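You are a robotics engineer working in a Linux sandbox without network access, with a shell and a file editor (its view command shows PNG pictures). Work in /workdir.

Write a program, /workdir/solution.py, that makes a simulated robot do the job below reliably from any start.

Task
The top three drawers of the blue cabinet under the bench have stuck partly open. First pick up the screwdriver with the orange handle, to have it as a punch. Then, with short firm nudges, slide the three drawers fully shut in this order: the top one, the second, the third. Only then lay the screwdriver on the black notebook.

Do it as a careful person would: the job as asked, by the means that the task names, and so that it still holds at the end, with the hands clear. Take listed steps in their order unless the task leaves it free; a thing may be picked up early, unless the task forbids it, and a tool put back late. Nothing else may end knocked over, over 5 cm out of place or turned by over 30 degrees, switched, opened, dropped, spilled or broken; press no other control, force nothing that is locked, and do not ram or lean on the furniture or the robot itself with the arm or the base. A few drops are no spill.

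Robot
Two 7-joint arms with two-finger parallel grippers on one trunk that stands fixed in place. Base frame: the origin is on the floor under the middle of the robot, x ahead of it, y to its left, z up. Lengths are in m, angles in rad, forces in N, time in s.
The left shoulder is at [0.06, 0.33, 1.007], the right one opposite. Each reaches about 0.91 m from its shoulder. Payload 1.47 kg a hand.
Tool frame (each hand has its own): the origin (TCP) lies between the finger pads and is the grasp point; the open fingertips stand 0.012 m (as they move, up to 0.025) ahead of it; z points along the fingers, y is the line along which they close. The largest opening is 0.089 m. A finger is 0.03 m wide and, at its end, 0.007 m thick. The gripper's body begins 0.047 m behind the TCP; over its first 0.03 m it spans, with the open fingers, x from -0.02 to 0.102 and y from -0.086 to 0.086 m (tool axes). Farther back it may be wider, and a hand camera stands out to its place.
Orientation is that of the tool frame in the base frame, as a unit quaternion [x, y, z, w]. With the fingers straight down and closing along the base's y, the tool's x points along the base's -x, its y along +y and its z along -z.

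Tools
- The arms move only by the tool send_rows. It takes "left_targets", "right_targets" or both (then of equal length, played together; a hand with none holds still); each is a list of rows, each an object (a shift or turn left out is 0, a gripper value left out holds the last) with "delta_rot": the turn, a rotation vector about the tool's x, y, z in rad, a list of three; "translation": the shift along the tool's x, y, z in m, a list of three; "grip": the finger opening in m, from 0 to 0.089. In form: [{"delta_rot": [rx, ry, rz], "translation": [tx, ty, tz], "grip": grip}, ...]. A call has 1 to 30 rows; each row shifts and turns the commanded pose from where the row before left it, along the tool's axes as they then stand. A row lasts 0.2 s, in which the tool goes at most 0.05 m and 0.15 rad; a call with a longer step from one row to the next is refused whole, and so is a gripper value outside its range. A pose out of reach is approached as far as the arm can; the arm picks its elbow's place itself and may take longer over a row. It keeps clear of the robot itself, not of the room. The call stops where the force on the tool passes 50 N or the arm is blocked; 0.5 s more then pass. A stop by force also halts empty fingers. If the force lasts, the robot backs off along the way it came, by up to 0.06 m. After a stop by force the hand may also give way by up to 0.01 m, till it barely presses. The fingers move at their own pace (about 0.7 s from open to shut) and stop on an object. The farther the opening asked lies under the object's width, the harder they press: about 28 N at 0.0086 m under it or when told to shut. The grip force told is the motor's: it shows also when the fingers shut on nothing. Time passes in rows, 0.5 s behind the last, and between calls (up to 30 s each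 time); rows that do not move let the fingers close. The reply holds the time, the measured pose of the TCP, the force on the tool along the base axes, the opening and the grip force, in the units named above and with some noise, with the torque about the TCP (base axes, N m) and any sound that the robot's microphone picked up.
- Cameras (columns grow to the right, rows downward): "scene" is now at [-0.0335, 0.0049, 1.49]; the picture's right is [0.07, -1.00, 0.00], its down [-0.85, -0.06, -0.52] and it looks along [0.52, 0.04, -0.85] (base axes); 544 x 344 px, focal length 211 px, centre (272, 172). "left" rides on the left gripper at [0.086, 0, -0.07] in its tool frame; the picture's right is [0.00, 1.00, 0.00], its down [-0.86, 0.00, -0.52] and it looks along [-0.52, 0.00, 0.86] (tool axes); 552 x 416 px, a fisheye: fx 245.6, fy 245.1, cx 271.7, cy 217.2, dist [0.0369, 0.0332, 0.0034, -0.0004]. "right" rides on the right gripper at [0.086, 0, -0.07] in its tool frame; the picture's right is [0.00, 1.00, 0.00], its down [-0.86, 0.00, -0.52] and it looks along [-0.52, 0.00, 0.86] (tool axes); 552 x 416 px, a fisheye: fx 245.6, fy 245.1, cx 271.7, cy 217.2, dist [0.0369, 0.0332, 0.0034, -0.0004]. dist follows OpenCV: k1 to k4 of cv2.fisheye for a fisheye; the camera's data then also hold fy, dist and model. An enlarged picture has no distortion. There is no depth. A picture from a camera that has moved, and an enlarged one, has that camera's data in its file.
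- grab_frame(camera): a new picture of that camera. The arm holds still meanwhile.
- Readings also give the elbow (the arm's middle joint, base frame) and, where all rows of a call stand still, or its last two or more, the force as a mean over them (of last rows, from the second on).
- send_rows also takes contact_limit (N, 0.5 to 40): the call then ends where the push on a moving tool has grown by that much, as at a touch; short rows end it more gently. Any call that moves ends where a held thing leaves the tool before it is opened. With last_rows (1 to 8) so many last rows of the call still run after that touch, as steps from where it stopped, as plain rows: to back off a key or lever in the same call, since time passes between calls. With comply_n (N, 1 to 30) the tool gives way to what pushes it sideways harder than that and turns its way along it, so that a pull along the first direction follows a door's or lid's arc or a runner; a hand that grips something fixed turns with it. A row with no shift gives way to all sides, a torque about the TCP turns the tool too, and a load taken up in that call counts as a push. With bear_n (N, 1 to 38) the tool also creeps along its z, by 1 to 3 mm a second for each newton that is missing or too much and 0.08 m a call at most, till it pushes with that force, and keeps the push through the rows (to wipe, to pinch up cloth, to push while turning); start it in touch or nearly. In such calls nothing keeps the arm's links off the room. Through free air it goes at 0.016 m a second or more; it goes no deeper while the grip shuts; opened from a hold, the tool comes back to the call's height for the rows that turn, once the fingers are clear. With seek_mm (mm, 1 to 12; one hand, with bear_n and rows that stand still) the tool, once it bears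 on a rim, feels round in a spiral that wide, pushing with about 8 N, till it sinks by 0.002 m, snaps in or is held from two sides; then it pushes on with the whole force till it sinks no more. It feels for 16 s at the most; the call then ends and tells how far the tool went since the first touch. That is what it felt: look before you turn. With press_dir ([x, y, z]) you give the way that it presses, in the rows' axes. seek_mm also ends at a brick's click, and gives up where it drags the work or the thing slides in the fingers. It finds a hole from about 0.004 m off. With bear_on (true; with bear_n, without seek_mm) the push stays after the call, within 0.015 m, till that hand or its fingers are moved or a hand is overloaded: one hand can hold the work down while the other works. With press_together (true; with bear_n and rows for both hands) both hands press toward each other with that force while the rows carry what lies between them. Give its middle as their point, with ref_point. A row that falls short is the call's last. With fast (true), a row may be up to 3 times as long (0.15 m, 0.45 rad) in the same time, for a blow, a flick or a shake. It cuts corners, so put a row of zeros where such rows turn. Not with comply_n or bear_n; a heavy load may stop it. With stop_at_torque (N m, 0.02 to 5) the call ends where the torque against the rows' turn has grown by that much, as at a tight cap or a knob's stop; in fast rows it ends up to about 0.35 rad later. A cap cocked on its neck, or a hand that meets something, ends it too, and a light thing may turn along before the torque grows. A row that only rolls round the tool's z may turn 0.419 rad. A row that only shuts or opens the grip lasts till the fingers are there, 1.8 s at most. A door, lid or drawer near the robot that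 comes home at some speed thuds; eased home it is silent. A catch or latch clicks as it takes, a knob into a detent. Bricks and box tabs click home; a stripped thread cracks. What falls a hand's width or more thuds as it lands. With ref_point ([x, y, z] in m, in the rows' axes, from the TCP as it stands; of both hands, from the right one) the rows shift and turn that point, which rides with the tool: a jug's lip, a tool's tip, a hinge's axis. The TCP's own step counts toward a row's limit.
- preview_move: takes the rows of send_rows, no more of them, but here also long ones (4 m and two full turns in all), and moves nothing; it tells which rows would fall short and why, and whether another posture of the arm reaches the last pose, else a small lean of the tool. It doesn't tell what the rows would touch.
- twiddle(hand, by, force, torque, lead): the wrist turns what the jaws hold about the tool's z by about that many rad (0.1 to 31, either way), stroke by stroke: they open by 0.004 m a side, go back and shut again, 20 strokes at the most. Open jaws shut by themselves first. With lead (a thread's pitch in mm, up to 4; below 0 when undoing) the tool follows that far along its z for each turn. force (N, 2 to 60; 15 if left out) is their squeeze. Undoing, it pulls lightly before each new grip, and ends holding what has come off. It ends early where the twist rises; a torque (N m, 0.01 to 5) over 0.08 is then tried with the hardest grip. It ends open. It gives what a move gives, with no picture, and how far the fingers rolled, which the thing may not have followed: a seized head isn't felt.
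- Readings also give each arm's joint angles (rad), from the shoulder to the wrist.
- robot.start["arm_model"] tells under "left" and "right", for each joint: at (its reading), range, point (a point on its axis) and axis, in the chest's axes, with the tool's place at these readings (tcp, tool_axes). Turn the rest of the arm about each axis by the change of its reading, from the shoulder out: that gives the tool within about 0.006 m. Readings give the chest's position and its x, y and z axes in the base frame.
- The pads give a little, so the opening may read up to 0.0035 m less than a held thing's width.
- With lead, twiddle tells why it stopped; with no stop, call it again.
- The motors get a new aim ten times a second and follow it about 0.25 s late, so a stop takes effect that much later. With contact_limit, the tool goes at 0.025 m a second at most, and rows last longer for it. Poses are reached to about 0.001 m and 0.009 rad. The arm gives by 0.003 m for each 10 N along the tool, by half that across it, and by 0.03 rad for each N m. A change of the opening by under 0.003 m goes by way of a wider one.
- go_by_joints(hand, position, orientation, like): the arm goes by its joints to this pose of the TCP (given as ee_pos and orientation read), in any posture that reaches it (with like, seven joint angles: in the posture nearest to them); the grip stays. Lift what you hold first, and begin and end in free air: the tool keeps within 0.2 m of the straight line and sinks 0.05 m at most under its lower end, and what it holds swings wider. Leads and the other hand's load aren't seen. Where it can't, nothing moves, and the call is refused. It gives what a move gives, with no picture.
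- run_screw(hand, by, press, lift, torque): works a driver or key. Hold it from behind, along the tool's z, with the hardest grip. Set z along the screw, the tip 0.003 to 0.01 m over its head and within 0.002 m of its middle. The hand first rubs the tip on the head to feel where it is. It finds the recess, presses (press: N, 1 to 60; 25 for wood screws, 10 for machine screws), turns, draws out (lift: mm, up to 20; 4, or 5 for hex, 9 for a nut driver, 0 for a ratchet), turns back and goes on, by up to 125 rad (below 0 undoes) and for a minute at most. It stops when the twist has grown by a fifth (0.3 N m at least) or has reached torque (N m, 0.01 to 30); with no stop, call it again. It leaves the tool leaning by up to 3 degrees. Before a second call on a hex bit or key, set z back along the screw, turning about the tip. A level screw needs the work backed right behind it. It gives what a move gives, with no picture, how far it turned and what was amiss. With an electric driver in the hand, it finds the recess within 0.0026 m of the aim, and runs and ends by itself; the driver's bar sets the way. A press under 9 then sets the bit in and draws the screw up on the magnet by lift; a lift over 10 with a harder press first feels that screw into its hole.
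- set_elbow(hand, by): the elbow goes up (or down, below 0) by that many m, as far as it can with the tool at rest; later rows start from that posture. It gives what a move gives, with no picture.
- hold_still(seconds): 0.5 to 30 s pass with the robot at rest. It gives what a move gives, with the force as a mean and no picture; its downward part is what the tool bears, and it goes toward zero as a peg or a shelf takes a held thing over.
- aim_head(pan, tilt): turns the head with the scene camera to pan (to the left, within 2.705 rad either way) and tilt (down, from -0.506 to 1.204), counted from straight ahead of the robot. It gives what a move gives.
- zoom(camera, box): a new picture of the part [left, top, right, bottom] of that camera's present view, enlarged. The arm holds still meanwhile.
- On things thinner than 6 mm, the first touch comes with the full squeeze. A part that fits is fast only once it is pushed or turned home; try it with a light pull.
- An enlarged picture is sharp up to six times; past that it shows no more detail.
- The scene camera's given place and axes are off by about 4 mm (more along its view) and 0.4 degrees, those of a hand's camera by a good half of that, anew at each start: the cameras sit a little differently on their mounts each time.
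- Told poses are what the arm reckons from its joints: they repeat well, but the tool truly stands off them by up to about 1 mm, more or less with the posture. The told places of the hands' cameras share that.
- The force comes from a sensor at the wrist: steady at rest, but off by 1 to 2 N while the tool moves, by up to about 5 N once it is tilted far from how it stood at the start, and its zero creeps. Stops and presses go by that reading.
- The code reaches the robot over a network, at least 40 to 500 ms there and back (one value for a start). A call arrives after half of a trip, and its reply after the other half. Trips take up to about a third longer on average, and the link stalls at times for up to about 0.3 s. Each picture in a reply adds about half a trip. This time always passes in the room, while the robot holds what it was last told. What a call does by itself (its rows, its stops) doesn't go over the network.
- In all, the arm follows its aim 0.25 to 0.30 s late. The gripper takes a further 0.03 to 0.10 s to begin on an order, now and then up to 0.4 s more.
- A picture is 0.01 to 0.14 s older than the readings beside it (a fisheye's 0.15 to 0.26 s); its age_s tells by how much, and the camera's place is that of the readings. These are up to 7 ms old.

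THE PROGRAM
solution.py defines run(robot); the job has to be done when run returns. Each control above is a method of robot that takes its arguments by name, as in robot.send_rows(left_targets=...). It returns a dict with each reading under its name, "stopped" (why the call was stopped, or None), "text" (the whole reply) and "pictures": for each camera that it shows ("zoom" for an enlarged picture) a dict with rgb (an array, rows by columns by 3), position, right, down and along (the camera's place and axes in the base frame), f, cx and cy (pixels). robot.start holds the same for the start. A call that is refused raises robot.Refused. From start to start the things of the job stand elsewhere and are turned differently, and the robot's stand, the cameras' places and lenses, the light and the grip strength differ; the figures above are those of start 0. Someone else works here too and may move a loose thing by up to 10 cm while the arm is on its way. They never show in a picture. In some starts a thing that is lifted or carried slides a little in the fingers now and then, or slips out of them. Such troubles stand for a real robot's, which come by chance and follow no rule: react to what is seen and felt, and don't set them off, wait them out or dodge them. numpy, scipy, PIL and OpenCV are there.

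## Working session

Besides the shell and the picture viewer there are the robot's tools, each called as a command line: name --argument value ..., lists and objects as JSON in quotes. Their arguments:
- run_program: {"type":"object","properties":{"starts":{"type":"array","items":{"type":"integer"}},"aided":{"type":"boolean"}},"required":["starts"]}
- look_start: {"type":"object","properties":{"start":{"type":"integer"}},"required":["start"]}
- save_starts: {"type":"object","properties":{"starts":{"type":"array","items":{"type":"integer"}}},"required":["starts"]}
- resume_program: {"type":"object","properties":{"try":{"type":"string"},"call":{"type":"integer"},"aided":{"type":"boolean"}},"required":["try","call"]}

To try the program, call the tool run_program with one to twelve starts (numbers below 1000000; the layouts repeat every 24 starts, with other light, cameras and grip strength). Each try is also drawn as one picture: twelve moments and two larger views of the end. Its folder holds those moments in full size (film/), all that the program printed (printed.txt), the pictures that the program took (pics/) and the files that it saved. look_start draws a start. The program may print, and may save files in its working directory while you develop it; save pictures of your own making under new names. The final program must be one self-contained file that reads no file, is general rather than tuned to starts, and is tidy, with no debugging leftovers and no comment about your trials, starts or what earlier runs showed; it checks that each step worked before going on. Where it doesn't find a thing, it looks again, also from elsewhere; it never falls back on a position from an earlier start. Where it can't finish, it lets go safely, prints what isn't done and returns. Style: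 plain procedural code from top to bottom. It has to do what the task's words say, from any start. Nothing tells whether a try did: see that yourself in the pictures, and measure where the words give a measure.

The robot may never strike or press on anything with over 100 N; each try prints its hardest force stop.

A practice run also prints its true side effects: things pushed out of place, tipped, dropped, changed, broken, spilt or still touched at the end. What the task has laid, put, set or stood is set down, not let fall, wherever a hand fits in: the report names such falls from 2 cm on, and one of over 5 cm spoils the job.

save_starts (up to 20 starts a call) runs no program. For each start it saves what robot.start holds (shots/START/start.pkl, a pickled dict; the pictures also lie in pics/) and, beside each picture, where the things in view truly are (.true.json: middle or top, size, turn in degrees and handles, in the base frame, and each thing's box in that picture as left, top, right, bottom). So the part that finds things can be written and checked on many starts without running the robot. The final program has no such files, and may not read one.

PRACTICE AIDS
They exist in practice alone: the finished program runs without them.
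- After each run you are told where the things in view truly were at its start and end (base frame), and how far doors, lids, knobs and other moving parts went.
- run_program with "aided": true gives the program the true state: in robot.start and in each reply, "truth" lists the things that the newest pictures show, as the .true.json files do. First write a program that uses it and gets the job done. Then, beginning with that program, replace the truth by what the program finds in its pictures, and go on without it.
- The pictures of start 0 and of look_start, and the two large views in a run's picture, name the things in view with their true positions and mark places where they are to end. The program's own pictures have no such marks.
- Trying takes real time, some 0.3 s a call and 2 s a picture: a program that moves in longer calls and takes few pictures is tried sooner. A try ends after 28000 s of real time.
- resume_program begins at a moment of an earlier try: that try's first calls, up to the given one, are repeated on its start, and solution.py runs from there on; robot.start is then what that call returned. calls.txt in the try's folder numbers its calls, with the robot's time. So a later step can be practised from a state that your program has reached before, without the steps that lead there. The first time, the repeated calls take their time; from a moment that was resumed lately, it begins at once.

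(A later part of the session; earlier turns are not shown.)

View /workdir/runs/030_start50/film.png

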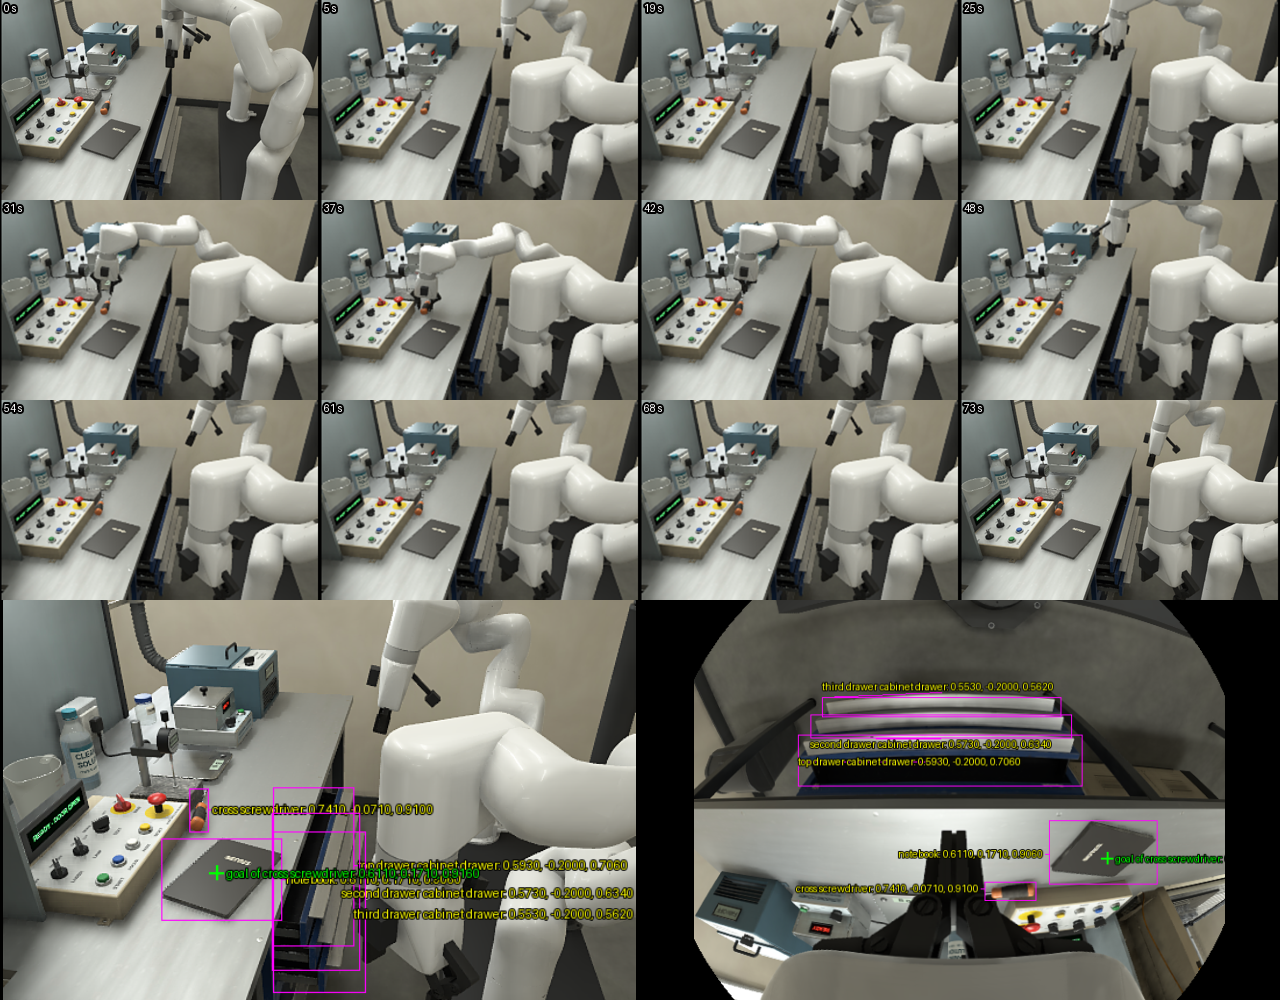

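```bash
cd /workdir && cat build.sh && cat src/a_model.py
```

```text
#!/bin/sh
cd /workdir
cat src/a_model.py src/b_see.py src/c_plan.py src/d_move.py src/e_steps.py > solution.py
[ "$1" = dev ] && cat src/z_dev.py >> solution.py
python3 -c "import ast;ast.parse(open('solution.py').read())"; wc -l solution.py
"""Nudge three drawers shut with a screwdriver's tip, then lay the screwdriver on the notebook.

Bench frame: u runs from the bench's front edge into the bench, v along that edge to the left
from the middle of the cabinet, z up from the floor. The screwdriver's pose is a pair: the middle
of its grip and the unit vector toward its tip. Its `hold` is that pair in the tool frame.
"""
import itertools

import cv2
import numpy as np
from scipy import ndimage
from scipy.optimize import minimize
from scipy.signal import find_peaks
from scipy.spatial.transform import Rotation

HANDS = ("left", "right")
OTHER = {"left": "right", "right": "left"}
UP = np.array([0.0, 0.0, 1.0])

# Sizes of the furniture and of the things, in m.
BENCH_TOP = 0.90
DRAWERS = ("top", "second", "third")
LIP_MIDDLE = (0.7365, 0.6645, 0.5925)  # height of the front lip of each drawer's pull
LIP_SHUT = 0.021  # how far a shut drawer's lip lies behind the bench's edge
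LIP_TALL, PULL_DEEP, PULL_LONG, CABINET_WIDE = 0.018, 0.034, 0.57, 0.63
BOOK_LONG, BOOK_WIDE, BOOK_THICK = 0.21, 0.155, 0.013
TIP, MIDDLE, BUTT = 0.158, 0.056, -0.045  # along the screwdriver, from the middle of its grip
REST_HEIGHT, REST_PITCH = 0.015, 0.065  # it lies with its axis this high and its tip a little down
HANDLE_PARTS = (  # orange or not, and the outline as (place along the axis, half width)
    (True, ((-0.045, 0.0052), (-0.0435, 0.011), (-0.04, 0.015), (-0.036, 0.0159), (-0.0284, 0.016))),
    (False, ((-0.0284, 0.016), (-0.012, 0.0165), (0.004, 0.017), (0.018, 0.016), (0.0318, 0.0116))),
    (True, ((0.0318, 0.0116), (0.046, 0.0128), (0.051, 0.0128), (0.0545, 0.0118), (0.056, 0.0098))),
)
HANDLE_SQUARE, HANDLE_FLAT = 2.5, 0.945  # its section is a superellipse: the exponent, and height over width

WIDEST_GAP, WIDE_GAP, NARROW_GAP = 0.080, 0.060, 0.045  # finger openings round the handle
HELD_GAP = (0.022, 0.039)  # readings that mean the handle is between the fingers
FINGER_AHEAD = 0.0245  # fingertips ahead of the TCP when they hold the handle
FINGER_WIDE = 0.03
CAMERA = np.array([0.086, 0.0, -0.07])  # in the tool frame
WRIST_BEHIND, WRIST_REACH = 0.28, 0.72  # a rough test of reach
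LEANS = (0.0, -0.17, 0.17, -0.3, 0.3)  # rolls of the hand about the lying screwdriver
HOVER = 0.09  # approaches begin this far back along the fingers
NUDGE, DRAW_BACK, STAND_OFF = 0.025, 0.010, 0.018
EASE = 0.008  # the nudges end this far short of home, and a light touch does the rest
MIN_CLEAR, GOOD_CLEAR = 0.008, 0.035
REGRASP = 8.0  # cost of setting the screwdriver down for a new grasp, on the scale of the planner's dislikes


class Stuck(Exception):
    """The job cannot go on."""


class Setback(Exception):
    """A step did not work out; the job goes on from a fresh look."""


class Refusal(Setback):
    """The robot would not make a move."""


# ---------------------------------------------------------------- geometry

def unit(vector):
    return vector / np.linalg.norm(vector, axis=-1, keepdims=True)


def heading(yaw, pitch=0.0):
    """Unit vectors at a yaw about the vertical and a pitch below the level."""
    yaw, pitch = np.broadcast_arrays(yaw, pitch)
    return np.stack([np.cos(yaw) * np.cos(pitch), np.sin(yaw) * np.cos(pitch), -np.sin(pitch)], -1)


def yaw_of(vector):
    return np.arctan2(vector[..., 1], vector[..., 0])


def level_axes(yaw):
    return Rotation.from_euler("z", yaw).as_matrix()


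def wrap(angle):
    return (angle + np.pi) % (2 * np.pi) - np.pi


def combinations(*values):
    """All combinations of the values, as one array for each argument."""
    return np.array(list(itertools.product(*values)), float).T


def from_bench(job, u, v, z):
    return job["origin"] + np.stack(np.broadcast_arrays(u, v, z), -1) @ level_axes(job["yaw"]).T


def to_bench(job, points):
    return (points - job["origin"]) @ level_axes(job["yaw"])


def tip_of(pose):
    return pose[0] + TIP * pose[1]


def hand_rotation(hold_axis, axis, roll):
    """Tool orientations that lay the held axis along `axis`, rolled about it from fingers-down."""
    level = unit(np.cross(UP, axis)) * -np.sign(hold_axis[0])
    roll = np.asarray(roll)[..., None]
    closing = level * np.cos(roll) + np.cross(axis, level) * np.sin(roll)
    across = unit(np.array([0.0, 1.0, 0.0]) - hold_axis[1] * hold_axis)
    in_tool = np.array([hold_axis, across, np.cross(hold_axis, across)])
    return np.stack(np.broadcast_arrays(axis, closing, np.cross(axis, closing)), -1) @ in_tool


# ---------------------------------------------------------------- the arms

def build_arm(start, hand):
    """Joint axes in the base frame, and balls (link, centre, radius) that enclose the links."""
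    model = start["arm_model"][hand]
    chest, turn = np.array(start["chest position"]), np.array(start["chest axes"]).T
    point, axis = np.array(model["point"]) @ turn.T + chest, unit(np.array(model["axis"]) @ turn.T)
    tool = Rotation.from_matrix(turn @ np.array(model["tool_axes"]).T).as_matrix()
    shoulder, elbow, wrist, flange = point[[1, 3, 4, 6]]
    knee = wrist + (elbow - wrist) @ axis[4] * axis[4]
    crown = flange + (wrist - flange) @ tool[:, 2] * tool[:, 2]
    balls = [(0, shoulder - drop * UP, 0.06) for drop in (0.0, 0.08, 0.16, 0.23)]
    balls += [(2, shoulder + part * (elbow - shoulder), 0.055) for part in (0.55, 0.8, 1.0)]
    balls += [(3, knee + part * (wrist - knee), 0.05) for part in (0.15, 0.3, 0.45)]
    balls += [(5, wrist, 0.045), (5, crown, 0.05), (5, (crown + flange) / 2, 0.045), (5, flange, 0.042)]
    for side in (-1, 1):
        balls += [(1, shoulder + part * (point[2] - shoulder) + side * 0.07 * axis[1], 0.055) for part in (0, 0.35)]
        balls += [(3, centre + side * 0.06 * axis[3], 0.05) for centre in (elbow, knee)]
        balls += [(4, knee + part * (wrist - knee) + side * wide * axis[5], 0.043)
                  for part, wide in ((0.6, 0.02), (0.8, 0.04), (1.0, 0.05))]
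    link, centre, radius = map(np.array, zip(*sorted(balls, key=lambda ball: ball[0])))
    return {"at": np.array(model["at"]), "range": np.array(model["range"]), "point": point, "axis": axis,
            "skew": [np.cross(np.eye(3), a) for a in axis], "tcp": turn @ model["tcp"] + chest, "tool": tool,
            "link": link, "centre": centre, "radius": radius}


def link_poses(arm, joints):
    """Rotation and shift of each link away from the model's posture, for any array of postures."""
    turn, shift, poses = np.eye(3), np.zeros(3), []
    for j, skew in enumerate(arm["skew"]):
        angle = (joints[..., j] - arm["at"][j])[..., None, None]
        after = turn @ (np.eye(3) + np.sin(angle) * skew + (1 - np.cos(angle)) * (skew @ skew))
        turn, shift = after, shift + (turn - after) @ arm["point"][j]
        poses.append((turn, shift))
    return poses


def tool_pose(arm, joints):
    turn, shift = link_poses(arm, joints)[-1]
    return turn @ arm["tcp"] + shift, turn @ arm["tool"]


def converge(arm, joints, position, rotation, steps):
    """Least-motion inverse kinematics from the given postures; also tells which of them arrived."""
    for _ in range(steps):
        poses = link_poses(arm, joints)
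        tcp, now = poses[-1][0] @ arm["tcp"] + poses[-1][1], poses[-1][0] @ arm["tool"]
        axes = np.stack([turn @ a for (turn, _), a in zip(poses, arm["axis"])], -2)
        pivots = np.stack([turn @ p + shift for (turn, shift), p in zip(poses, arm["point"])], -2)
        rates = np.concatenate([np.cross(axes, tcp[..., None, :] - pivots), 0.3 * axes], -1)
        error = np.concatenate([position - tcp, 0.15 * np.cross(now, rotation, axis=-2).sum(-1)], -1)
        step = (rates @ np.linalg.solve(rates.swapaxes(-1, -2) @ rates + 2e-4 * np.eye(6), error[..., None]))[..., 0]
        joints = joints + step / np.maximum(1, np.abs(step).max(-1, keepdims=True) / 0.5)
    facing = (now * rotation).sum((-1, -2)) > 2.9
    return joints, facing & (np.linalg.norm(error, axis=-1) < 0.002)


def postures(arm, position, rotation):
    """For each pose, several postures that reach it, with the elbow up and swung to either side."""
    swing = np.array([0.0, -0.6, 0.6, -1.2, 1.2])
    joints = np.tile([0.0, 0.5, 0.0, 1.7, 0.0, 1.1, 0.0], (len(position), len(swing), 1))
    position, rotation = position[:, None], rotation[:, None]
    joints[..., 0] = yaw_of(position - arm["point"][0]) * arm["axis"][0][2] + swing
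    joints[..., 2] = -swing
    twist = tool_pose(arm, joints)[1].swapaxes(-1, -2) @ rotation
    joints[..., 6] = (np.arctan2(twist[..., 1, 0] - twist[..., 0, 1], twist[..., 0, 0] + twist[..., 1, 1])
                      * (arm["axis"][6] @ arm["tool"][:, 2]))
    joints, reached = converge(arm, joints, position, rotation, 14)
    return wrap(joints), reached


def hand_balls(gap, hold=None):
    """Balls round a hand and what it holds, in the tool frame: x, y, z, radius, and 1 for a part that may touch."""
    balls = [(0, 0, -0.10, 0.036, 0), (0, 0, -0.068, 0.026, 0), (-0.047, 0, -0.088, 0.024, 0),
             (-0.047, 0, -0.11, 0.024, 0), (0.093, 0, -0.081, 0.022, 0), (0.062, 0, -0.10, 0.014, 0)]
    for side in (-1, 1):
        balls += [(0, side * 0.048, -0.165, 0.018, 0), (0, side * 0.02, -0.135, 0.04, 0),
                  (0, side * 0.025, -0.10, 0.036, 0), (0, side * 0.03, -0.068, 0.026, 0),
                  (0, side * (gap / 2 + 0.028), -0.05, 0.02, 0), (0, side * (gap / 2 + 0.01), -0.022, 0.018, 0)]
        balls += [(x, side * (gap / 2 - 0.001), z, 0.01, 1) for x in (-0.008, 0.008) for z in (-0.002, 0.014)]
    if hold is not None:
        balls += [(*(hold[0] + along * hold[1]), 0.018, 1) for along in (-0.03, -0.005, 0.02, 0.043)]
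        balls += [(*(hold[0] + along * hold[1]), 0.004, 1) for along in np.linspace(0.07, TIP - 0.003, 5)]
    return np.array(balls)


def arm_centres(arm, joints):
    poses = link_poses(arm, joints)
    return np.concatenate([arm["centre"][arm["link"] == j] @ turn.swapaxes(-1, -2) + shift[..., None, :]
                           for j, (turn, shift) in enumerate(poses[:6])], -2)


def hand_centres(balls, position, rotation):
    return balls[:, :3] @ rotation.swapaxes(-1, -2) + position[..., None, :]


def joints_now(job, hand):
    return np.array(job["reading"][hand + "_joint angles"])


def pose_now(job, hand):
    reading = job["reading"]
    return np.array(reading[hand + "_ee_pos"]), Rotation.from_quat(reading[hand + "_orientation"]).as_matrix()


def balls_now(job, hand):
    return hand_balls(job["reading"][hand + "_finger_gap"], job["hold"] if job["holder"] == hand else None)


def body_now(job, hand):
    """Centres and radii of the balls round a whole arm as it stands."""
    arm, balls = job["arms"][hand], balls_now(job, hand)
    return (np.vstack([arm_centres(arm, joints_now(job, hand)), hand_centres(balls, *pose_now(job, hand))]),
            np.concatenate([arm["radius"], balls[:, 3]]))


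# ---------------------------------------------------------------- the room

def obstacles(job, touch=(), openings=None):
    """Boxes to keep clear of, as (origin, axes, low corner, high corner, whether tips may touch it)."""
    robot, bench = (np.zeros(3), np.eye(3)), (job["origin"], level_axes(job["yaw"]))
    boxes = [("stand", *robot, (-0.14, -0.465, 0.68), (0.163, 0.465, 0.74)),
             ("stand", *robot, (-0.09, -0.09, 0.0), (0.09, 0.09, 0.68)),
             ("mast", *robot, (-0.14, -0.035, 0.74), (-0.065, 0.035, 1.45)),
             ("head", *robot, (-0.16, -0.08, 1.42), (0.02, 0.08, 1.58)),
             ("cabinet", *bench, (LIP_SHUT, -3, 0.0), (3, 3, 0.82)),
             ("bench", *bench, (0.0, -3, 0.82), (3, 3, BENCH_TOP)),
             ("console", *bench, (0.279, 0.18, BENCH_TOP), (3, 0.54, 0.955)),
             ("stop button", *bench, (0.298, 0.21, BENCH_TOP), (3, 0.26, 0.992)),
             ("gauge", *bench, (0.29, 0.04, BENCH_TOP), (3, 0.15, 0.945)),
             ("gauge", *bench, (0.32, 0.055, BENCH_TOP), (3, 0.135, 1.12)),
             ("scale and buttons", *bench, (0.28, -3, BENCH_TOP), (3, 3, 0.925)),
             ("bath", *bench, (0.285, -0.41, BENCH_TOP), (3, -0.22, 0.965)),
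             ("bath's knobs", *bench, (0.298, -0.42, BENCH_TOP), (3, -0.21, 0.978)),
             ("console's knobs", *bench, (0.298, 0.18, BENCH_TOP), (3, 0.54, 0.978)),
             ("bath", *bench, (0.335, -3, BENCH_TOP), (3, -0.2, 1.06)),
             ("console", *bench, (0.335, 0.04, BENCH_TOP), (3, 3, 1.06)),
             ("bottles", *bench, (0.42, -3, BENCH_TOP), (3, 3, 1.2)),
             ("blower", *bench, (0.27, -3, BENCH_TOP), (3, -0.46, 1.16)),
             ("wall", *bench, (0.28, 0.66, BENCH_TOP), (3, 3, 3)),
             ("wall", *bench, (0.48, -3, BENCH_TOP), (3, 3, 3))]
    for name, height, opening in zip(DRAWERS, LIP_MIDDLE, job["openings"] if openings is None else openings):
        boxes.append((name, *bench, (LIP_SHUT - opening, -CABINET_WIDE / 2, height - 0.057),
                      (0.1, CABINET_WIDE / 2, height + 0.014)))
    if job["book"] is not None:
        boxes.append(("notebook", job["book"][0], level_axes(job["book"][1]),
                      (-BOOK_LONG / 2, -BOOK_WIDE / 2, -BOOK_THICK), (BOOK_LONG / 2, BOOK_WIDE / 2, 0.0)))
    if not touch:
        boxes.append(("loose things", *bench, (0.0, -3, BENCH_TOP), (3, 3, BENCH_TOP + 0.04)))
    return [(origin, axes, np.array(low), np.array(high), name in touch) for name, origin, axes, low, high in boxes]


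def box_clearance(boxes, centres, radii, may_touch):
    least = np.full(centres.shape[:-2], np.inf)
    for origin, axes, low, high, touchable in boxes:
        local = (centres.reshape(-1, 3) - origin) @ axes
        outside = local - np.clip(local, low, high)
        distance = np.sqrt(np.einsum("ij,ij->i", outside, outside)).reshape(centres.shape[:-1]) - radii
        least = np.minimum(least, (distance + touchable * may_touch).min(-1))
    return least


def ball_clearance(centres, radii, others, other_radii):
    squares = ((centres ** 2).sum(-1)[..., None] + (others ** 2).sum(-1)[..., None, :]
               - 2 * centres @ others.swapaxes(-1, -2))
    return (np.sqrt(np.abs(squares)) - radii[:, None] - other_radii).min((-1, -2))


def clearance(job, hand, joints, balls, boxes, other_arm=True):
    """Least distance of an arm in these postures from the room, from itself and from the other arm."""
    arm = job["arms"][hand]
    centres = np.concatenate([arm_centres(arm, joints), hand_centres(balls, *tool_pose(arm, joints))], -2)
    radii = np.concatenate([arm["radius"], balls[:, 3]])
    may_touch = np.concatenate([np.zeros(len(arm["radius"])), balls[:, 4]])
    shoulder, upper, inner, wrist = np.searchsorted(arm["link"], [1, 2, 3, 4])
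    # The shoulder cannot get out of the way, so it is allowed nearer to the room.
    room_radii = radii - (np.arange(len(radii)) < upper) * (GOOD_CLEAR - MIN_CLEAR)
    least = np.minimum(box_clearance(boxes, centres[..., shoulder:, :], room_radii[shoulder:], may_touch[shoulder:]),
                       ball_clearance(centres[..., wrist:, :], radii[wrist:], centres[..., :inner, :], radii[:inner]))
    others, other_radii = (part if other_arm else part[:shoulder] for part in body_now(job, OTHER[hand]))
    return np.minimum(least, ball_clearance(centres, radii, others, other_radii) - 0.02)
```

```bash
cd /workdir && cat src/c_plan.py src/d_move.py
```

```text
# ---------------------------------------------------------------- planning

def joint_cost(arm, joints):
    """Grows toward the joints' limits and toward a stretched arm; infinite where they are too near."""
    room = np.minimum(joints - arm["range"][:, 0], arm["range"][:, 1] - joints).min(-1)
    cost = 3 * np.maximum(0.45 - room, 0) + 2 * np.maximum(1.1 - joints[..., 3], 0)
    return np.where((room > 0.12) & (joints[..., 3] > 0.65), cost, np.inf)


def clearance_cost(clear):
    return np.where(clear > MIN_CLEAR, 60 * np.maximum(GOOD_CLEAR - clear, 0), np.inf)


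def rate_strokes(job, hand, starts, ends, rotations, balls, rooms, here):
    """Cost and first posture of straight moves of the tool. `rooms` holds the obstacles at points along them.

    With `here`, the arms' present postures count too; without, the other arm is taken to be out of the way.
    """
    arm = job["arms"][hand]
    first, reached = postures(arm, starts, rotations)
    costs = np.where(reached, 0.0, np.inf)
    joints = first.copy()
    for part, boxes in zip(np.linspace(0, 1, len(rooms)), rooms):
        alive = np.nonzero(np.isfinite(costs))
        position = (starts + part * (ends - starts))[alive[0]]
        joints[alive], arrived = converge(arm, joints[alive], position, rotations[alive[0]], 6 if part else 1)
        swing = np.abs(joints[alive] - first[alive]).max(-1)
        cost = joint_cost(arm, joints[alive]) + 3 * np.maximum(swing - 0.5, 0)
        cost += clearance_cost(clearance(job, hand, joints[alive], balls, boxes, here))
        costs[alive] = np.maximum(costs[alive], np.where(arrived & (swing < 1.0), cost, np.inf))
    if here:
        costs += 0.2 * np.linalg.norm(first - joints_now(job, hand), axis=-1)
    return costs.min(1), first[np.arange(len(first)), costs.argmin(1)]


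def best_stroke(job, hand, starts, ends, rotations, dislikes, balls, rooms, here):
    """The cheapest of these straight moves. They are tried in the order of their dislike, a batch at a time.

    After repeated setbacks the dislikes are shaken up, so that another move gets its turn.
    """
    dislikes = dislikes + job["random"].uniform(0, 0.7 * max(job["setbacks"] - 1, 0), len(dislikes))
    starts, ends = (np.broadcast_to(points, (len(rotations), 3)) for points in (starts, ends))
    clear = np.minimum(*(box_clearance(boxes, hand_centres(balls, points, rotations), balls[:, 3], balls[:, 4])
                         for points, boxes in ((starts, rooms[0]), (ends, rooms[-1]))))
    wrists = ends - WRIST_BEHIND * rotations[..., 2]
    near = np.linalg.norm(wrists - job["arms"][hand]["point"][1], axis=-1) < WRIST_REACH
    bounds = np.where(near, dislikes + clearance_cost(clear), np.inf)
    order = np.argsort(bounds)[:np.isfinite(bounds).sum()]
    best = {"cost": np.inf}
    for batch in np.split(order, range(60, len(order), 60)):
        if not len(batch) or bounds[batch[0]] > best["cost"] - 0.4:
            break
        costs, joints = rate_strokes(job, hand, starts[batch], ends[batch], rotations[batch], balls, rooms, here)
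        costs += dislikes[batch]
        if costs.min() < best["cost"]:
            index = batch[costs.argmin()]
            best = {"cost": costs.min(), "joints": joints[costs.argmin()], "index": index,
                    "start": starts[index], "end": ends[index], "rotation": rotations[index]}
    return best


def turned(axis, angles):
    return Rotation.from_rotvec(np.multiply.outer(angles, axis)).as_matrix()


def facing_down(yaw, tilt):
    """Tool orientations with the camera looking toward `yaw` and the fingers tilted that way from straight down."""
    fingers, back = heading(yaw, np.pi / 2 - tilt), -heading(yaw, -tilt)
    return np.stack([back, np.cross(fingers, back), fingers], -1)


def plan_parking(job, hand):
    """A place high up at the arm's own side."""
    side = np.sign(job["arms"][hand]["point"][0][1])
    x, y, z, yaw = combinations((0.25, 0.15, 0.05), (0.66, 0.58, 0.74), (1.22, 1.12), (0.0, -0.8, 0.8))
    places = np.stack([x, side * y, z], -1)
    return best_stroke(job, hand, places, places, facing_down(yaw, 0.0), 0.01 * np.arange(len(x)),
                       balls_now(job, hand), [obstacles(job)], True)


def plan_overview(job, hand, along):
    """A place before the bench, near v = `along`, from where the camera sees the bench top and the pulls."""
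    u, v, z, yaw, tilt = combinations((-0.25, -0.19, -0.31), np.linspace(-0.24, 0.24, 7), (1.25, 1.17),
                                      np.linspace(-0.6, 0.6, 5), (0.38, 0.2))
    rotations = facing_down(job["yaw"] + yaw, tilt)
    places = from_bench(job, u, along + v, z) - rotations @ CAMERA
    dislikes = 6 * np.abs(u + 0.25) + 6 * np.abs(v) + 4 * (1.25 - z) + 1.5 * np.abs(yaw) + 3 * (0.38 - tilt)
    return best_stroke(job, hand, places, places, rotations, dislikes, balls_now(job, hand), [obstacles(job)], True)


def planned_hold(way, tilt, lean=0.0, along=0.0):
    """Hold for a grasp with the tip toward `way` along the tool's x, as deep as the bench lets the fingers go."""
    corners = FINGER_WIDE / 2 * abs(np.sin(tilt - REST_PITCH)) + (HELD_GAP[1] / 2 + 0.004) * np.abs(np.sin(lean))
    inside = (REST_HEIGHT - along * REST_PITCH - 0.0015 - corners) / (np.cos(tilt - REST_PITCH) * np.cos(lean))
    axis = np.array([way * np.cos(tilt), 0.0, np.sin(tilt)])
    return np.multiply.outer(FINGER_AHEAD - inside, UP) - np.multiply.outer(along, axis), axis


def measurable(hold):
    """Whether the hand's camera sees the handle enough from the side to tell where the tip is."""
    return abs(hold[1] @ unit(hold[0] - CAMERA)) < 0.94


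def deep_enough(hold):
    return hold[0][..., 2] < FINGER_AHEAD - 0.004


def approach_poses(hold, middles, axes, leans):
    """Where the tool hovers, where it ends and how it is turned when the screwdriver lies in these poses."""
    rotations = hand_rotation(hold[1], axes, leans)
    ends = middles - (rotations @ hold[0][..., None])[..., 0]
    return ends - HOVER * unit(rotations[..., 2] - UP), ends, rotations


def grasp_poses(lying, way, tilt, lean, along, twist):
    """The approach for a grasp `along` the handle. With a twist, the closing fingers turn the screwdriver that far."""
    axes = heading(yaw_of(lying[1]) + twist, REST_PITCH)
    middles = lying[0] + np.asarray(along)[..., None] * (lying[1] - axes)
    return approach_poses(planned_hold(way, tilt, lean, along), middles, axes, lean)


def bench_rooms(job, touch=("bench", "notebook")):
    return [obstacles(job, touch)] * 2


def plan_pick(job, hand, way, tilt, lying, firm, here=False, limit=np.inf):
    """The approach to the lying screwdriver for this grasp, if there is one that is disliked less than `limit`.

    A firm grasp is square to the handle and deep enough to carry it by. Others reach farther, but only drag it.
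    """
    rooms = bench_rooms(job) if on_notebook(job, lying[0]) else bench_rooms(job, ("bench",))
    best = {"cost": np.inf, "gap": WIDE_GAP}
    for gap, twists in ((WIDE_GAP, (0.0, -0.3, 0.3)), (NARROW_GAP, (0.0,)), (WIDEST_GAP, (-0.6, 0.6))):
        lean, along, twist = variants = combinations(LEANS, (0.0, -0.016, 0.016), twists)
        dislikes = (gap == NARROW_GAP) + 10 * np.abs(lean) + 100 * np.abs(along) + 9 * np.abs(twist)
        loose = (along != 0) | (twist != 0) | ~deep_enough(planned_hold(way, tilt, lean))
        dislikes[(dislikes > min(limit, best["cost"])) | (loose & firm)] = np.inf
        plan = best_stroke(job, hand, *grasp_poses(lying, way, tilt, *variants), dislikes, hand_balls(gap), rooms, here)
        if plan["cost"] < best["cost"]:
            best = dict(plan, gap=gap, variant=variants[:, plan["index"]])
    return best


def plan_drag(job, hand, lying):
    """A short shift over the bench toward the arm, away from the instruments and clear of the notebook."""
    yaw, length = combinations(np.radians(np.arange(0, 360, 20)), (0.03, 0.06, 0.1))
    shifts = length[:, None] * heading(yaw)
    line = lying[0] + np.linspace(BUTT, TIP, 8)[:, None] * lying[1] + shifts[:, None]
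    depth = to_bench(job, line)[..., 0]
    dislikes = (np.linalg.norm(lying[0] + shifts - job["arms"][hand]["point"][1], axis=-1)
                + 10 * np.maximum(0.05 - depth[:, :4].min(1), 0) + 2 * np.maximum(depth.max(1) - 0.2, 0)
                + 0.05 * on_notebook(job, line, -0.02).sum(1) + 0.1 * on_notebook(job, lying[0] + shifts, -0.05))
    return shifts[np.argmin(dislikes)]


def plan_nudges(job, hand, hold, drawer, here=False):
    """The stroke that takes the tip from just before a drawer's lip to where the lip is when it is shut.

    The two pads make a hinge about which the handle turns easily. So the push should have no lever about it,
    and it had best stand upright, so that a turn about it cannot take the tip over or under the lip.
    """
    v, yaw, roll, pitch = combinations(np.linspace(-0.24, 0.24, 9), np.radians([0, -15, 15, -30, 30, -45, 45]),
                                       np.radians([0, -25, 25, -50, 50, -70, 70, -90, 90, -110, 110]),
                                       np.radians([0, -9, 9]))
    inward, leftward, _ = level_axes(job["yaw"]).T
    rotations = turned(inward, roll) @ turned(UP, yaw) @ turned(leftward, pitch) @ hand_rotation(hold[1], inward, 0.0)
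    ends = from_bench(job, LIP_SHUT, v, LIP_MIDDLE[drawer]) - rotations @ tip_of(hold)
    starts = ends - (job["openings"][drawer] + STAND_OFF) * inward
    dislikes = np.abs(v) + 3 * yaw ** 2 + 1.5 * np.cos(roll) ** 2 + 7 * np.abs(pitch)
    rooms = []
    for left in (1.0, 0.5, 0.0):
        openings = job["openings"] * np.concatenate([np.zeros(drawer), [left], np.ones(len(DRAWERS) - drawer - 1)])
        rooms.append(obstacles(job, ("cabinet", *DRAWERS[:drawer + 1]), openings))
    balls = hand_balls(HELD_GAP[1], hold)
    balls[:-2, 4] = 0
    return best_stroke(job, hand, starts, ends, rotations, dislikes, balls, rooms, here)


def plan_laying(job, hand, hold, here=False):
    """The approach that lays the screwdriver on the middle of the notebook, best along it."""
    long, wide, yaw, lean = combinations((0.0, -0.025, 0.025), (0.0, -0.02, 0.02),
                                         np.radians(np.arange(0, 360, 15)), LEANS)
    centres = job["book"][0] + np.stack([long, wide, np.zeros_like(long)], -1) @ level_axes(job["book"][1]).T
    axes = heading(job["book"][1] + yaw, REST_PITCH)
    middles = centres - MIDDLE * axes * [1, 1, 0] + REST_HEIGHT * UP
    overhang = (np.maximum(np.abs(long) + (TIP - MIDDLE) * np.abs(np.cos(yaw)) - BOOK_LONG / 2 + 0.01, 0)
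                + np.maximum(np.abs(wide) + (TIP - MIDDLE) * np.abs(np.sin(yaw)) - BOOK_WIDE / 2 + 0.01, 0))
    dislikes = 60 * overhang + 12 * np.hypot(long, wide) + 8 * np.abs(lean)
    plan = best_stroke(job, hand, *approach_poses(hold, middles, axes, lean), dislikes,
                       hand_balls(NARROW_GAP, hold), bench_rooms(job), here)
    if "index" in plan:
        plan.update(lying=(middles[plan["index"]], axes[plan["index"]]), lean=lean[plan["index"]])
    return plan


def work_left(job, hand, hold):
    """Cost of the rest of the job with this hold; a part that needs a new grasp first costs a fixed sum."""
    nudging = 0.0
    for drawer in np.flatnonzero(~job["shut"])[::-1]:
        nudging += plan_nudges(job, hand, hold, drawer)["cost"]
        if not np.isfinite(nudging):
            return 3 * REGRASP
    laying = plan_laying(job, hand, hold)["cost"]
    return min(nudging, REGRASP) + min(laying, 3 * REGRASP if job["shut"].all() else REGRASP)


def grasps(firm):
    """All grasps as (dislike, hand, way, tilt), the squarest first."""
    return sorted((7 * (tilt - REST_PITCH) ** 2, hand, way, tilt) for hand in HANDS for way in (-1, 1)
                  for tilt in REST_PITCH + np.radians([0, -15, 15, -28, 28, -40, 40, -50, 50])
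                  if not firm or measurable(planned_hold(way, tilt)))


def rate_picks(job, firm):
    """The grasps that reach the screwdriver without being far worse than the best, as (cost, grasp)."""
    picks, limit = [], np.inf
    for dislike, *grasp in grasps(firm):
        picks.append((dislike + plan_pick(job, *grasp, job["lying"], firm, limit=limit - dislike)["cost"], grasp))
        limit = min(limit, picks[-1][0] + 5)
    return sorted(pick for pick in picks if pick[0] < limit)


def choose_grasp(job):
    """The firm grasp that makes the pick and the rest of the job cheapest; None if none reaches."""
    best = (np.inf, None)
    for cost, (hand, way, tilt) in rate_picks(job, firm=True):
        if cost < best[0]:
            best = min(best, (cost + work_left(job, hand, planned_hold(way, tilt)), (hand, way, tilt)))
    return best[1]


def free_places(job):
    """Poses in which the screwdriver lies on the bench, clear of its edge, the instruments and the notebook."""
    u, v, yaw = combinations((0.05, 0.09, 0.13, 0.18), np.linspace(-0.5, 0.5, 11), np.radians(np.arange(0, 360, 30)))
    middles, axes = from_bench(job, u, v, BENCH_TOP + REST_HEIGHT), heading(job["yaw"] + yaw, REST_PITCH)
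    line = middles[:, None] + np.linspace(BUTT, TIP, 6)[:, None] * axes[:, None]
    depth = to_bench(job, line)[..., 0]
    free = (depth.min(1) > 0.02) & (depth.max(1) < 0.24) & ~np.any(on_notebook(job, line, -0.055), axis=-1)
    return middles[free], axes[free]


def plan_resting(job, hand, hold, again):
    """The approach that sets the screwdriver on a free part of the bench; with `again`, for the best new grasp."""
    middles, axes = free_places(job)
    place, lean = np.repeat(np.arange(len(middles)), len(LEANS)), np.tile(LEANS, len(middles))
    middles, axes, rooms = middles[place], axes[place], bench_rooms(job)
    strokes, balls = approach_poses(hold, middles, axes, lean), hand_balls(NARROW_GAP, hold)
    dislikes = 8 * np.abs(lean) + 10 * np.abs(to_bench(job, middles)[:, 0] - 0.11)
    if again:
        costs = dislikes + rate_strokes(job, hand, *strokes, balls, rooms, True)[0]
        costs, best = costs.reshape(-1, len(LEANS)).min(1)[place] + 10 * np.abs(lean), (np.inf, 0)
        for dislike, taker, way, tilt in grasps(firm=True):
            new = planned_hold(way, tilt, lean)
            pick = best_stroke(job, taker, *approach_poses(new, middles, axes, lean),
                               np.where(deep_enough(new) & (dislike + costs < best[0]), dislike + costs, np.inf),
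                               hand_balls(WIDE_GAP), rooms, False)
            if pick["cost"] < best[0]:
                best = min(best, (pick["cost"] + work_left(job, taker, planned_hold(way, tilt)), pick["index"]))
        dislikes += 3 * REGRASP * (place != place[best[1]])
    plan = best_stroke(job, hand, *strokes, dislikes, balls, rooms, True)
    if "index" in plan:
        plan.update(lying=(middles[plan["index"]], axes[plan["index"]]), lean=lean[plan["index"]])
    return plan


def plan_path(job, hand, goal):
    """Postures that lead to the goal through free air, if possible without a detour toward the instruments."""
    arm, balls, boxes = job["arms"][hand], balls_now(job, hand), obstacles(job)
    ends = np.array([joints_now(job, hand), goal])
    centres = np.concatenate([arm_centres(arm, ends), hand_centres(balls, *tool_pose(arm, ends))], -2)
    depth = max(to_bench(job, centres)[..., 0].max() + 0.12, 0.08)
    behind = (job["origin"], level_axes(job["yaw"]), np.array([depth, -3, 0]), np.array([3, 3, 3]), False)
    for room, margin in (([*boxes, behind], GOOD_CLEAR), (boxes, GOOD_CLEAR), (boxes, 2 * MIN_CLEAR)):
        path = search_path(job, hand, ends, room, margin)
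        if path is not None:
            return path
    return []


def search_path(job, hand, ends, boxes, margin):
    """A path between two postures: two random trees are grown toward each other, then the way is shortened."""
    arm, balls, random = job["arms"][hand], balls_now(job, hand), job["random"]
    at_ends = clearance(job, hand, ends, balls, boxes) - 0.003

    def reach(start, target):
        line = np.linspace(start, target, int(np.linalg.norm(target - start) / 0.05) + 2)
        needed = (at_ends + 0.08 * np.linalg.norm(line[:, None] - ends, axis=-1)).min(-1)
        blocked = clearance(job, hand, line, balls, boxes) < np.minimum(needed, margin)
        return line[max(np.argmax(blocked) - 2, 0)] if blocked.any() else target

    def grow(tree, target):
        parent = int(np.argmin(np.linalg.norm(np.array([branch[-1] for branch in tree]) - target, axis=1)))
        tree.append(tree[parent] + [reach(tree[parent][-1], target)])
        return tree[-1][-1]

    trees = ([[ends[0]]], [[ends[1]]])
    low, high = arm["range"].T + [[0.15], [-0.15]]
    low[3] = 0.65
    for attempt in range(600):
        side = attempt % 2
        seed = trees[side][random.integers(len(trees[side]))][-1]
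        target = np.clip(seed + random.normal(size=7) * random.uniform(0.1, 0.7), low, high) if attempt else ends[0]
        newest = grow(trees[side], target)
        if np.array_equal(grow(trees[1 - side], newest), newest):
            break
    else:
        return None
    path = trees[0][-1] + trees[1][-1][-2::-1]
    for _ in range(60 if attempt else 0):
        i, j = sorted(random.choice(len(path) - 1, 2, replace=False))
        cut = [path[k] + random.uniform() * (path[k + 1] - path[k]) for k in (i, j)]
        if np.array_equal(reach(*cut), cut[1]):
            path = path[:i + 1] + cut + path[j + 1:]
    steps = [path[0]]
    while len(path) > 1:
        path = path[next((k for k in range(len(path) - 1, 1, -1)
                          if np.array_equal(reach(path[0], path[k]), path[k])), 1):]
        steps += straight_steps(arm, steps[-1], path[0])
    return steps[1:]


def straight_steps(arm, start, end):
    """Halve a move by joints until the tool goes nearly straight and tilts evenly in each piece.

    The robot evens out the tilt on its way, which in a longer piece would take the wrist off the checked path.
    """
    places, rotations = tool_pose(arm, np.linspace(start, end, 9))
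    stray = np.linalg.norm(places - np.linspace(places[0], places[-1], 9), axis=1).max()
    sink = places[[0, -1], 2].min() - places[:, 2].min()
    ups = UP @ rotations
    sway = np.linalg.norm(ups - unit(np.linspace(ups[0], ups[-1], 9)), axis=1).max()
    if stray < 0.06 and sink < 0.03 and sway < 0.03 and np.abs(end - start).max() < 1.5:
        return [end]
    return straight_steps(arm, start, (start + end) / 2) + straight_steps(arm, (start + end) / 2, end)


# ---------------------------------------------------------------- moving

def command(job, control, **arguments):
    """Call a control of the robot, keep its readings, and notice a lost screwdriver or an unwanted stop."""
    try:
        job["reading"] = reply = control(**arguments)
    except job["robot"].Refused as refusal:
        raise Refusal(f"a move was refused ({refusal})") from refusal
    if job["holder"] and not HELD_GAP[0] < reply[job["holder"] + "_finger_gap"] < HELD_GAP[1]:
        job["holder"] = None
        raise Setback("the screwdriver slipped out of the fingers")
    if reply["stopped"] and "contact_limit" not in arguments and "left the tool" not in reply["stopped"]:
        raise Setback(f"a move was {reply['stopped']}")
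    return reply


def send(job, hand, rows, **options):
    return command(job, job["robot"].send_rows, **{hand + "_targets": rows}, **options)


def set_grip(job, hand, gap):
    return send(job, hand, [{"grip": gap}])


def slide(job, hand, position, rotation=None, step=0.02, **options):
    """Move the tool along a straight line; gives the robot's reply."""
    place, now = pose_now(job, hand)
    turn = Rotation.from_matrix(now.T @ (now if rotation is None else rotation)).as_rotvec()
    count = min(30, 1 + int(max(np.linalg.norm(position - place) / step, np.linalg.norm(turn) / 0.08)))
    rows = [{"translation": ((position - place) @ now @ turned(turn, row / count) / count).tolist(),
             "delta_rot": (turn / count).tolist()} for row in range(count)]
    return send(job, hand, rows, **options)


def go_to(job, hand, joints, halvings=3):
    """Go to a posture by the joints. Where the robot refuses, go by halves, and slide the tool over a short piece."""
    position, rotation = tool_pose(job["arms"][hand], joints)
    try:
        command(job, job["robot"].go_by_joints, hand=hand, position=position.tolist(),
                orientation=Rotation.from_matrix(rotation).as_quat().tolist(), like=joints.tolist())
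    except Refusal:
        now = joints_now(job, hand)
        if np.abs(joints - now).max() < 0.45:
            slide(job, hand, position, rotation)
        elif halvings:
            go_to(job, hand, (now + joints) / 2, halvings - 1)
            go_to(job, hand, joints, halvings - 1)


def travel(job, hand, plan):
    """Take an arm through free air to the first posture of a plan."""
    if not np.isfinite(plan["cost"]):
        raise Setback(f"the {hand} arm has no free posture for its next move")
    arm = job["arms"][hand]
    for _ in range(5):
        if np.abs(joints_now(job, hand) - plan["joints"]).max() < 0.05:
            return
        for joints in plan_path(job, hand, plan["joints"]):
            go_to(job, hand, joints)
            if np.abs(arm_centres(arm, joints_now(job, hand)) - arm_centres(arm, joints)).max() > 0.025:
                break
        else:
            if np.linalg.norm(pose_now(job, hand)[0] - plan["start"]) < 0.01:
                return
    raise Setback(f"the {hand} arm found no way to its next place")


def park(job, hand):
    if abs(pose_now(job, hand)[0][1]) < 0.56 or pose_now(job, hand)[0][2] < 1.1:
        travel(job, hand, plan_parking(job, hand))


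def look(job, hand):
    return job["robot"].grab_frame(camera=hand)["pictures"][hand]
```

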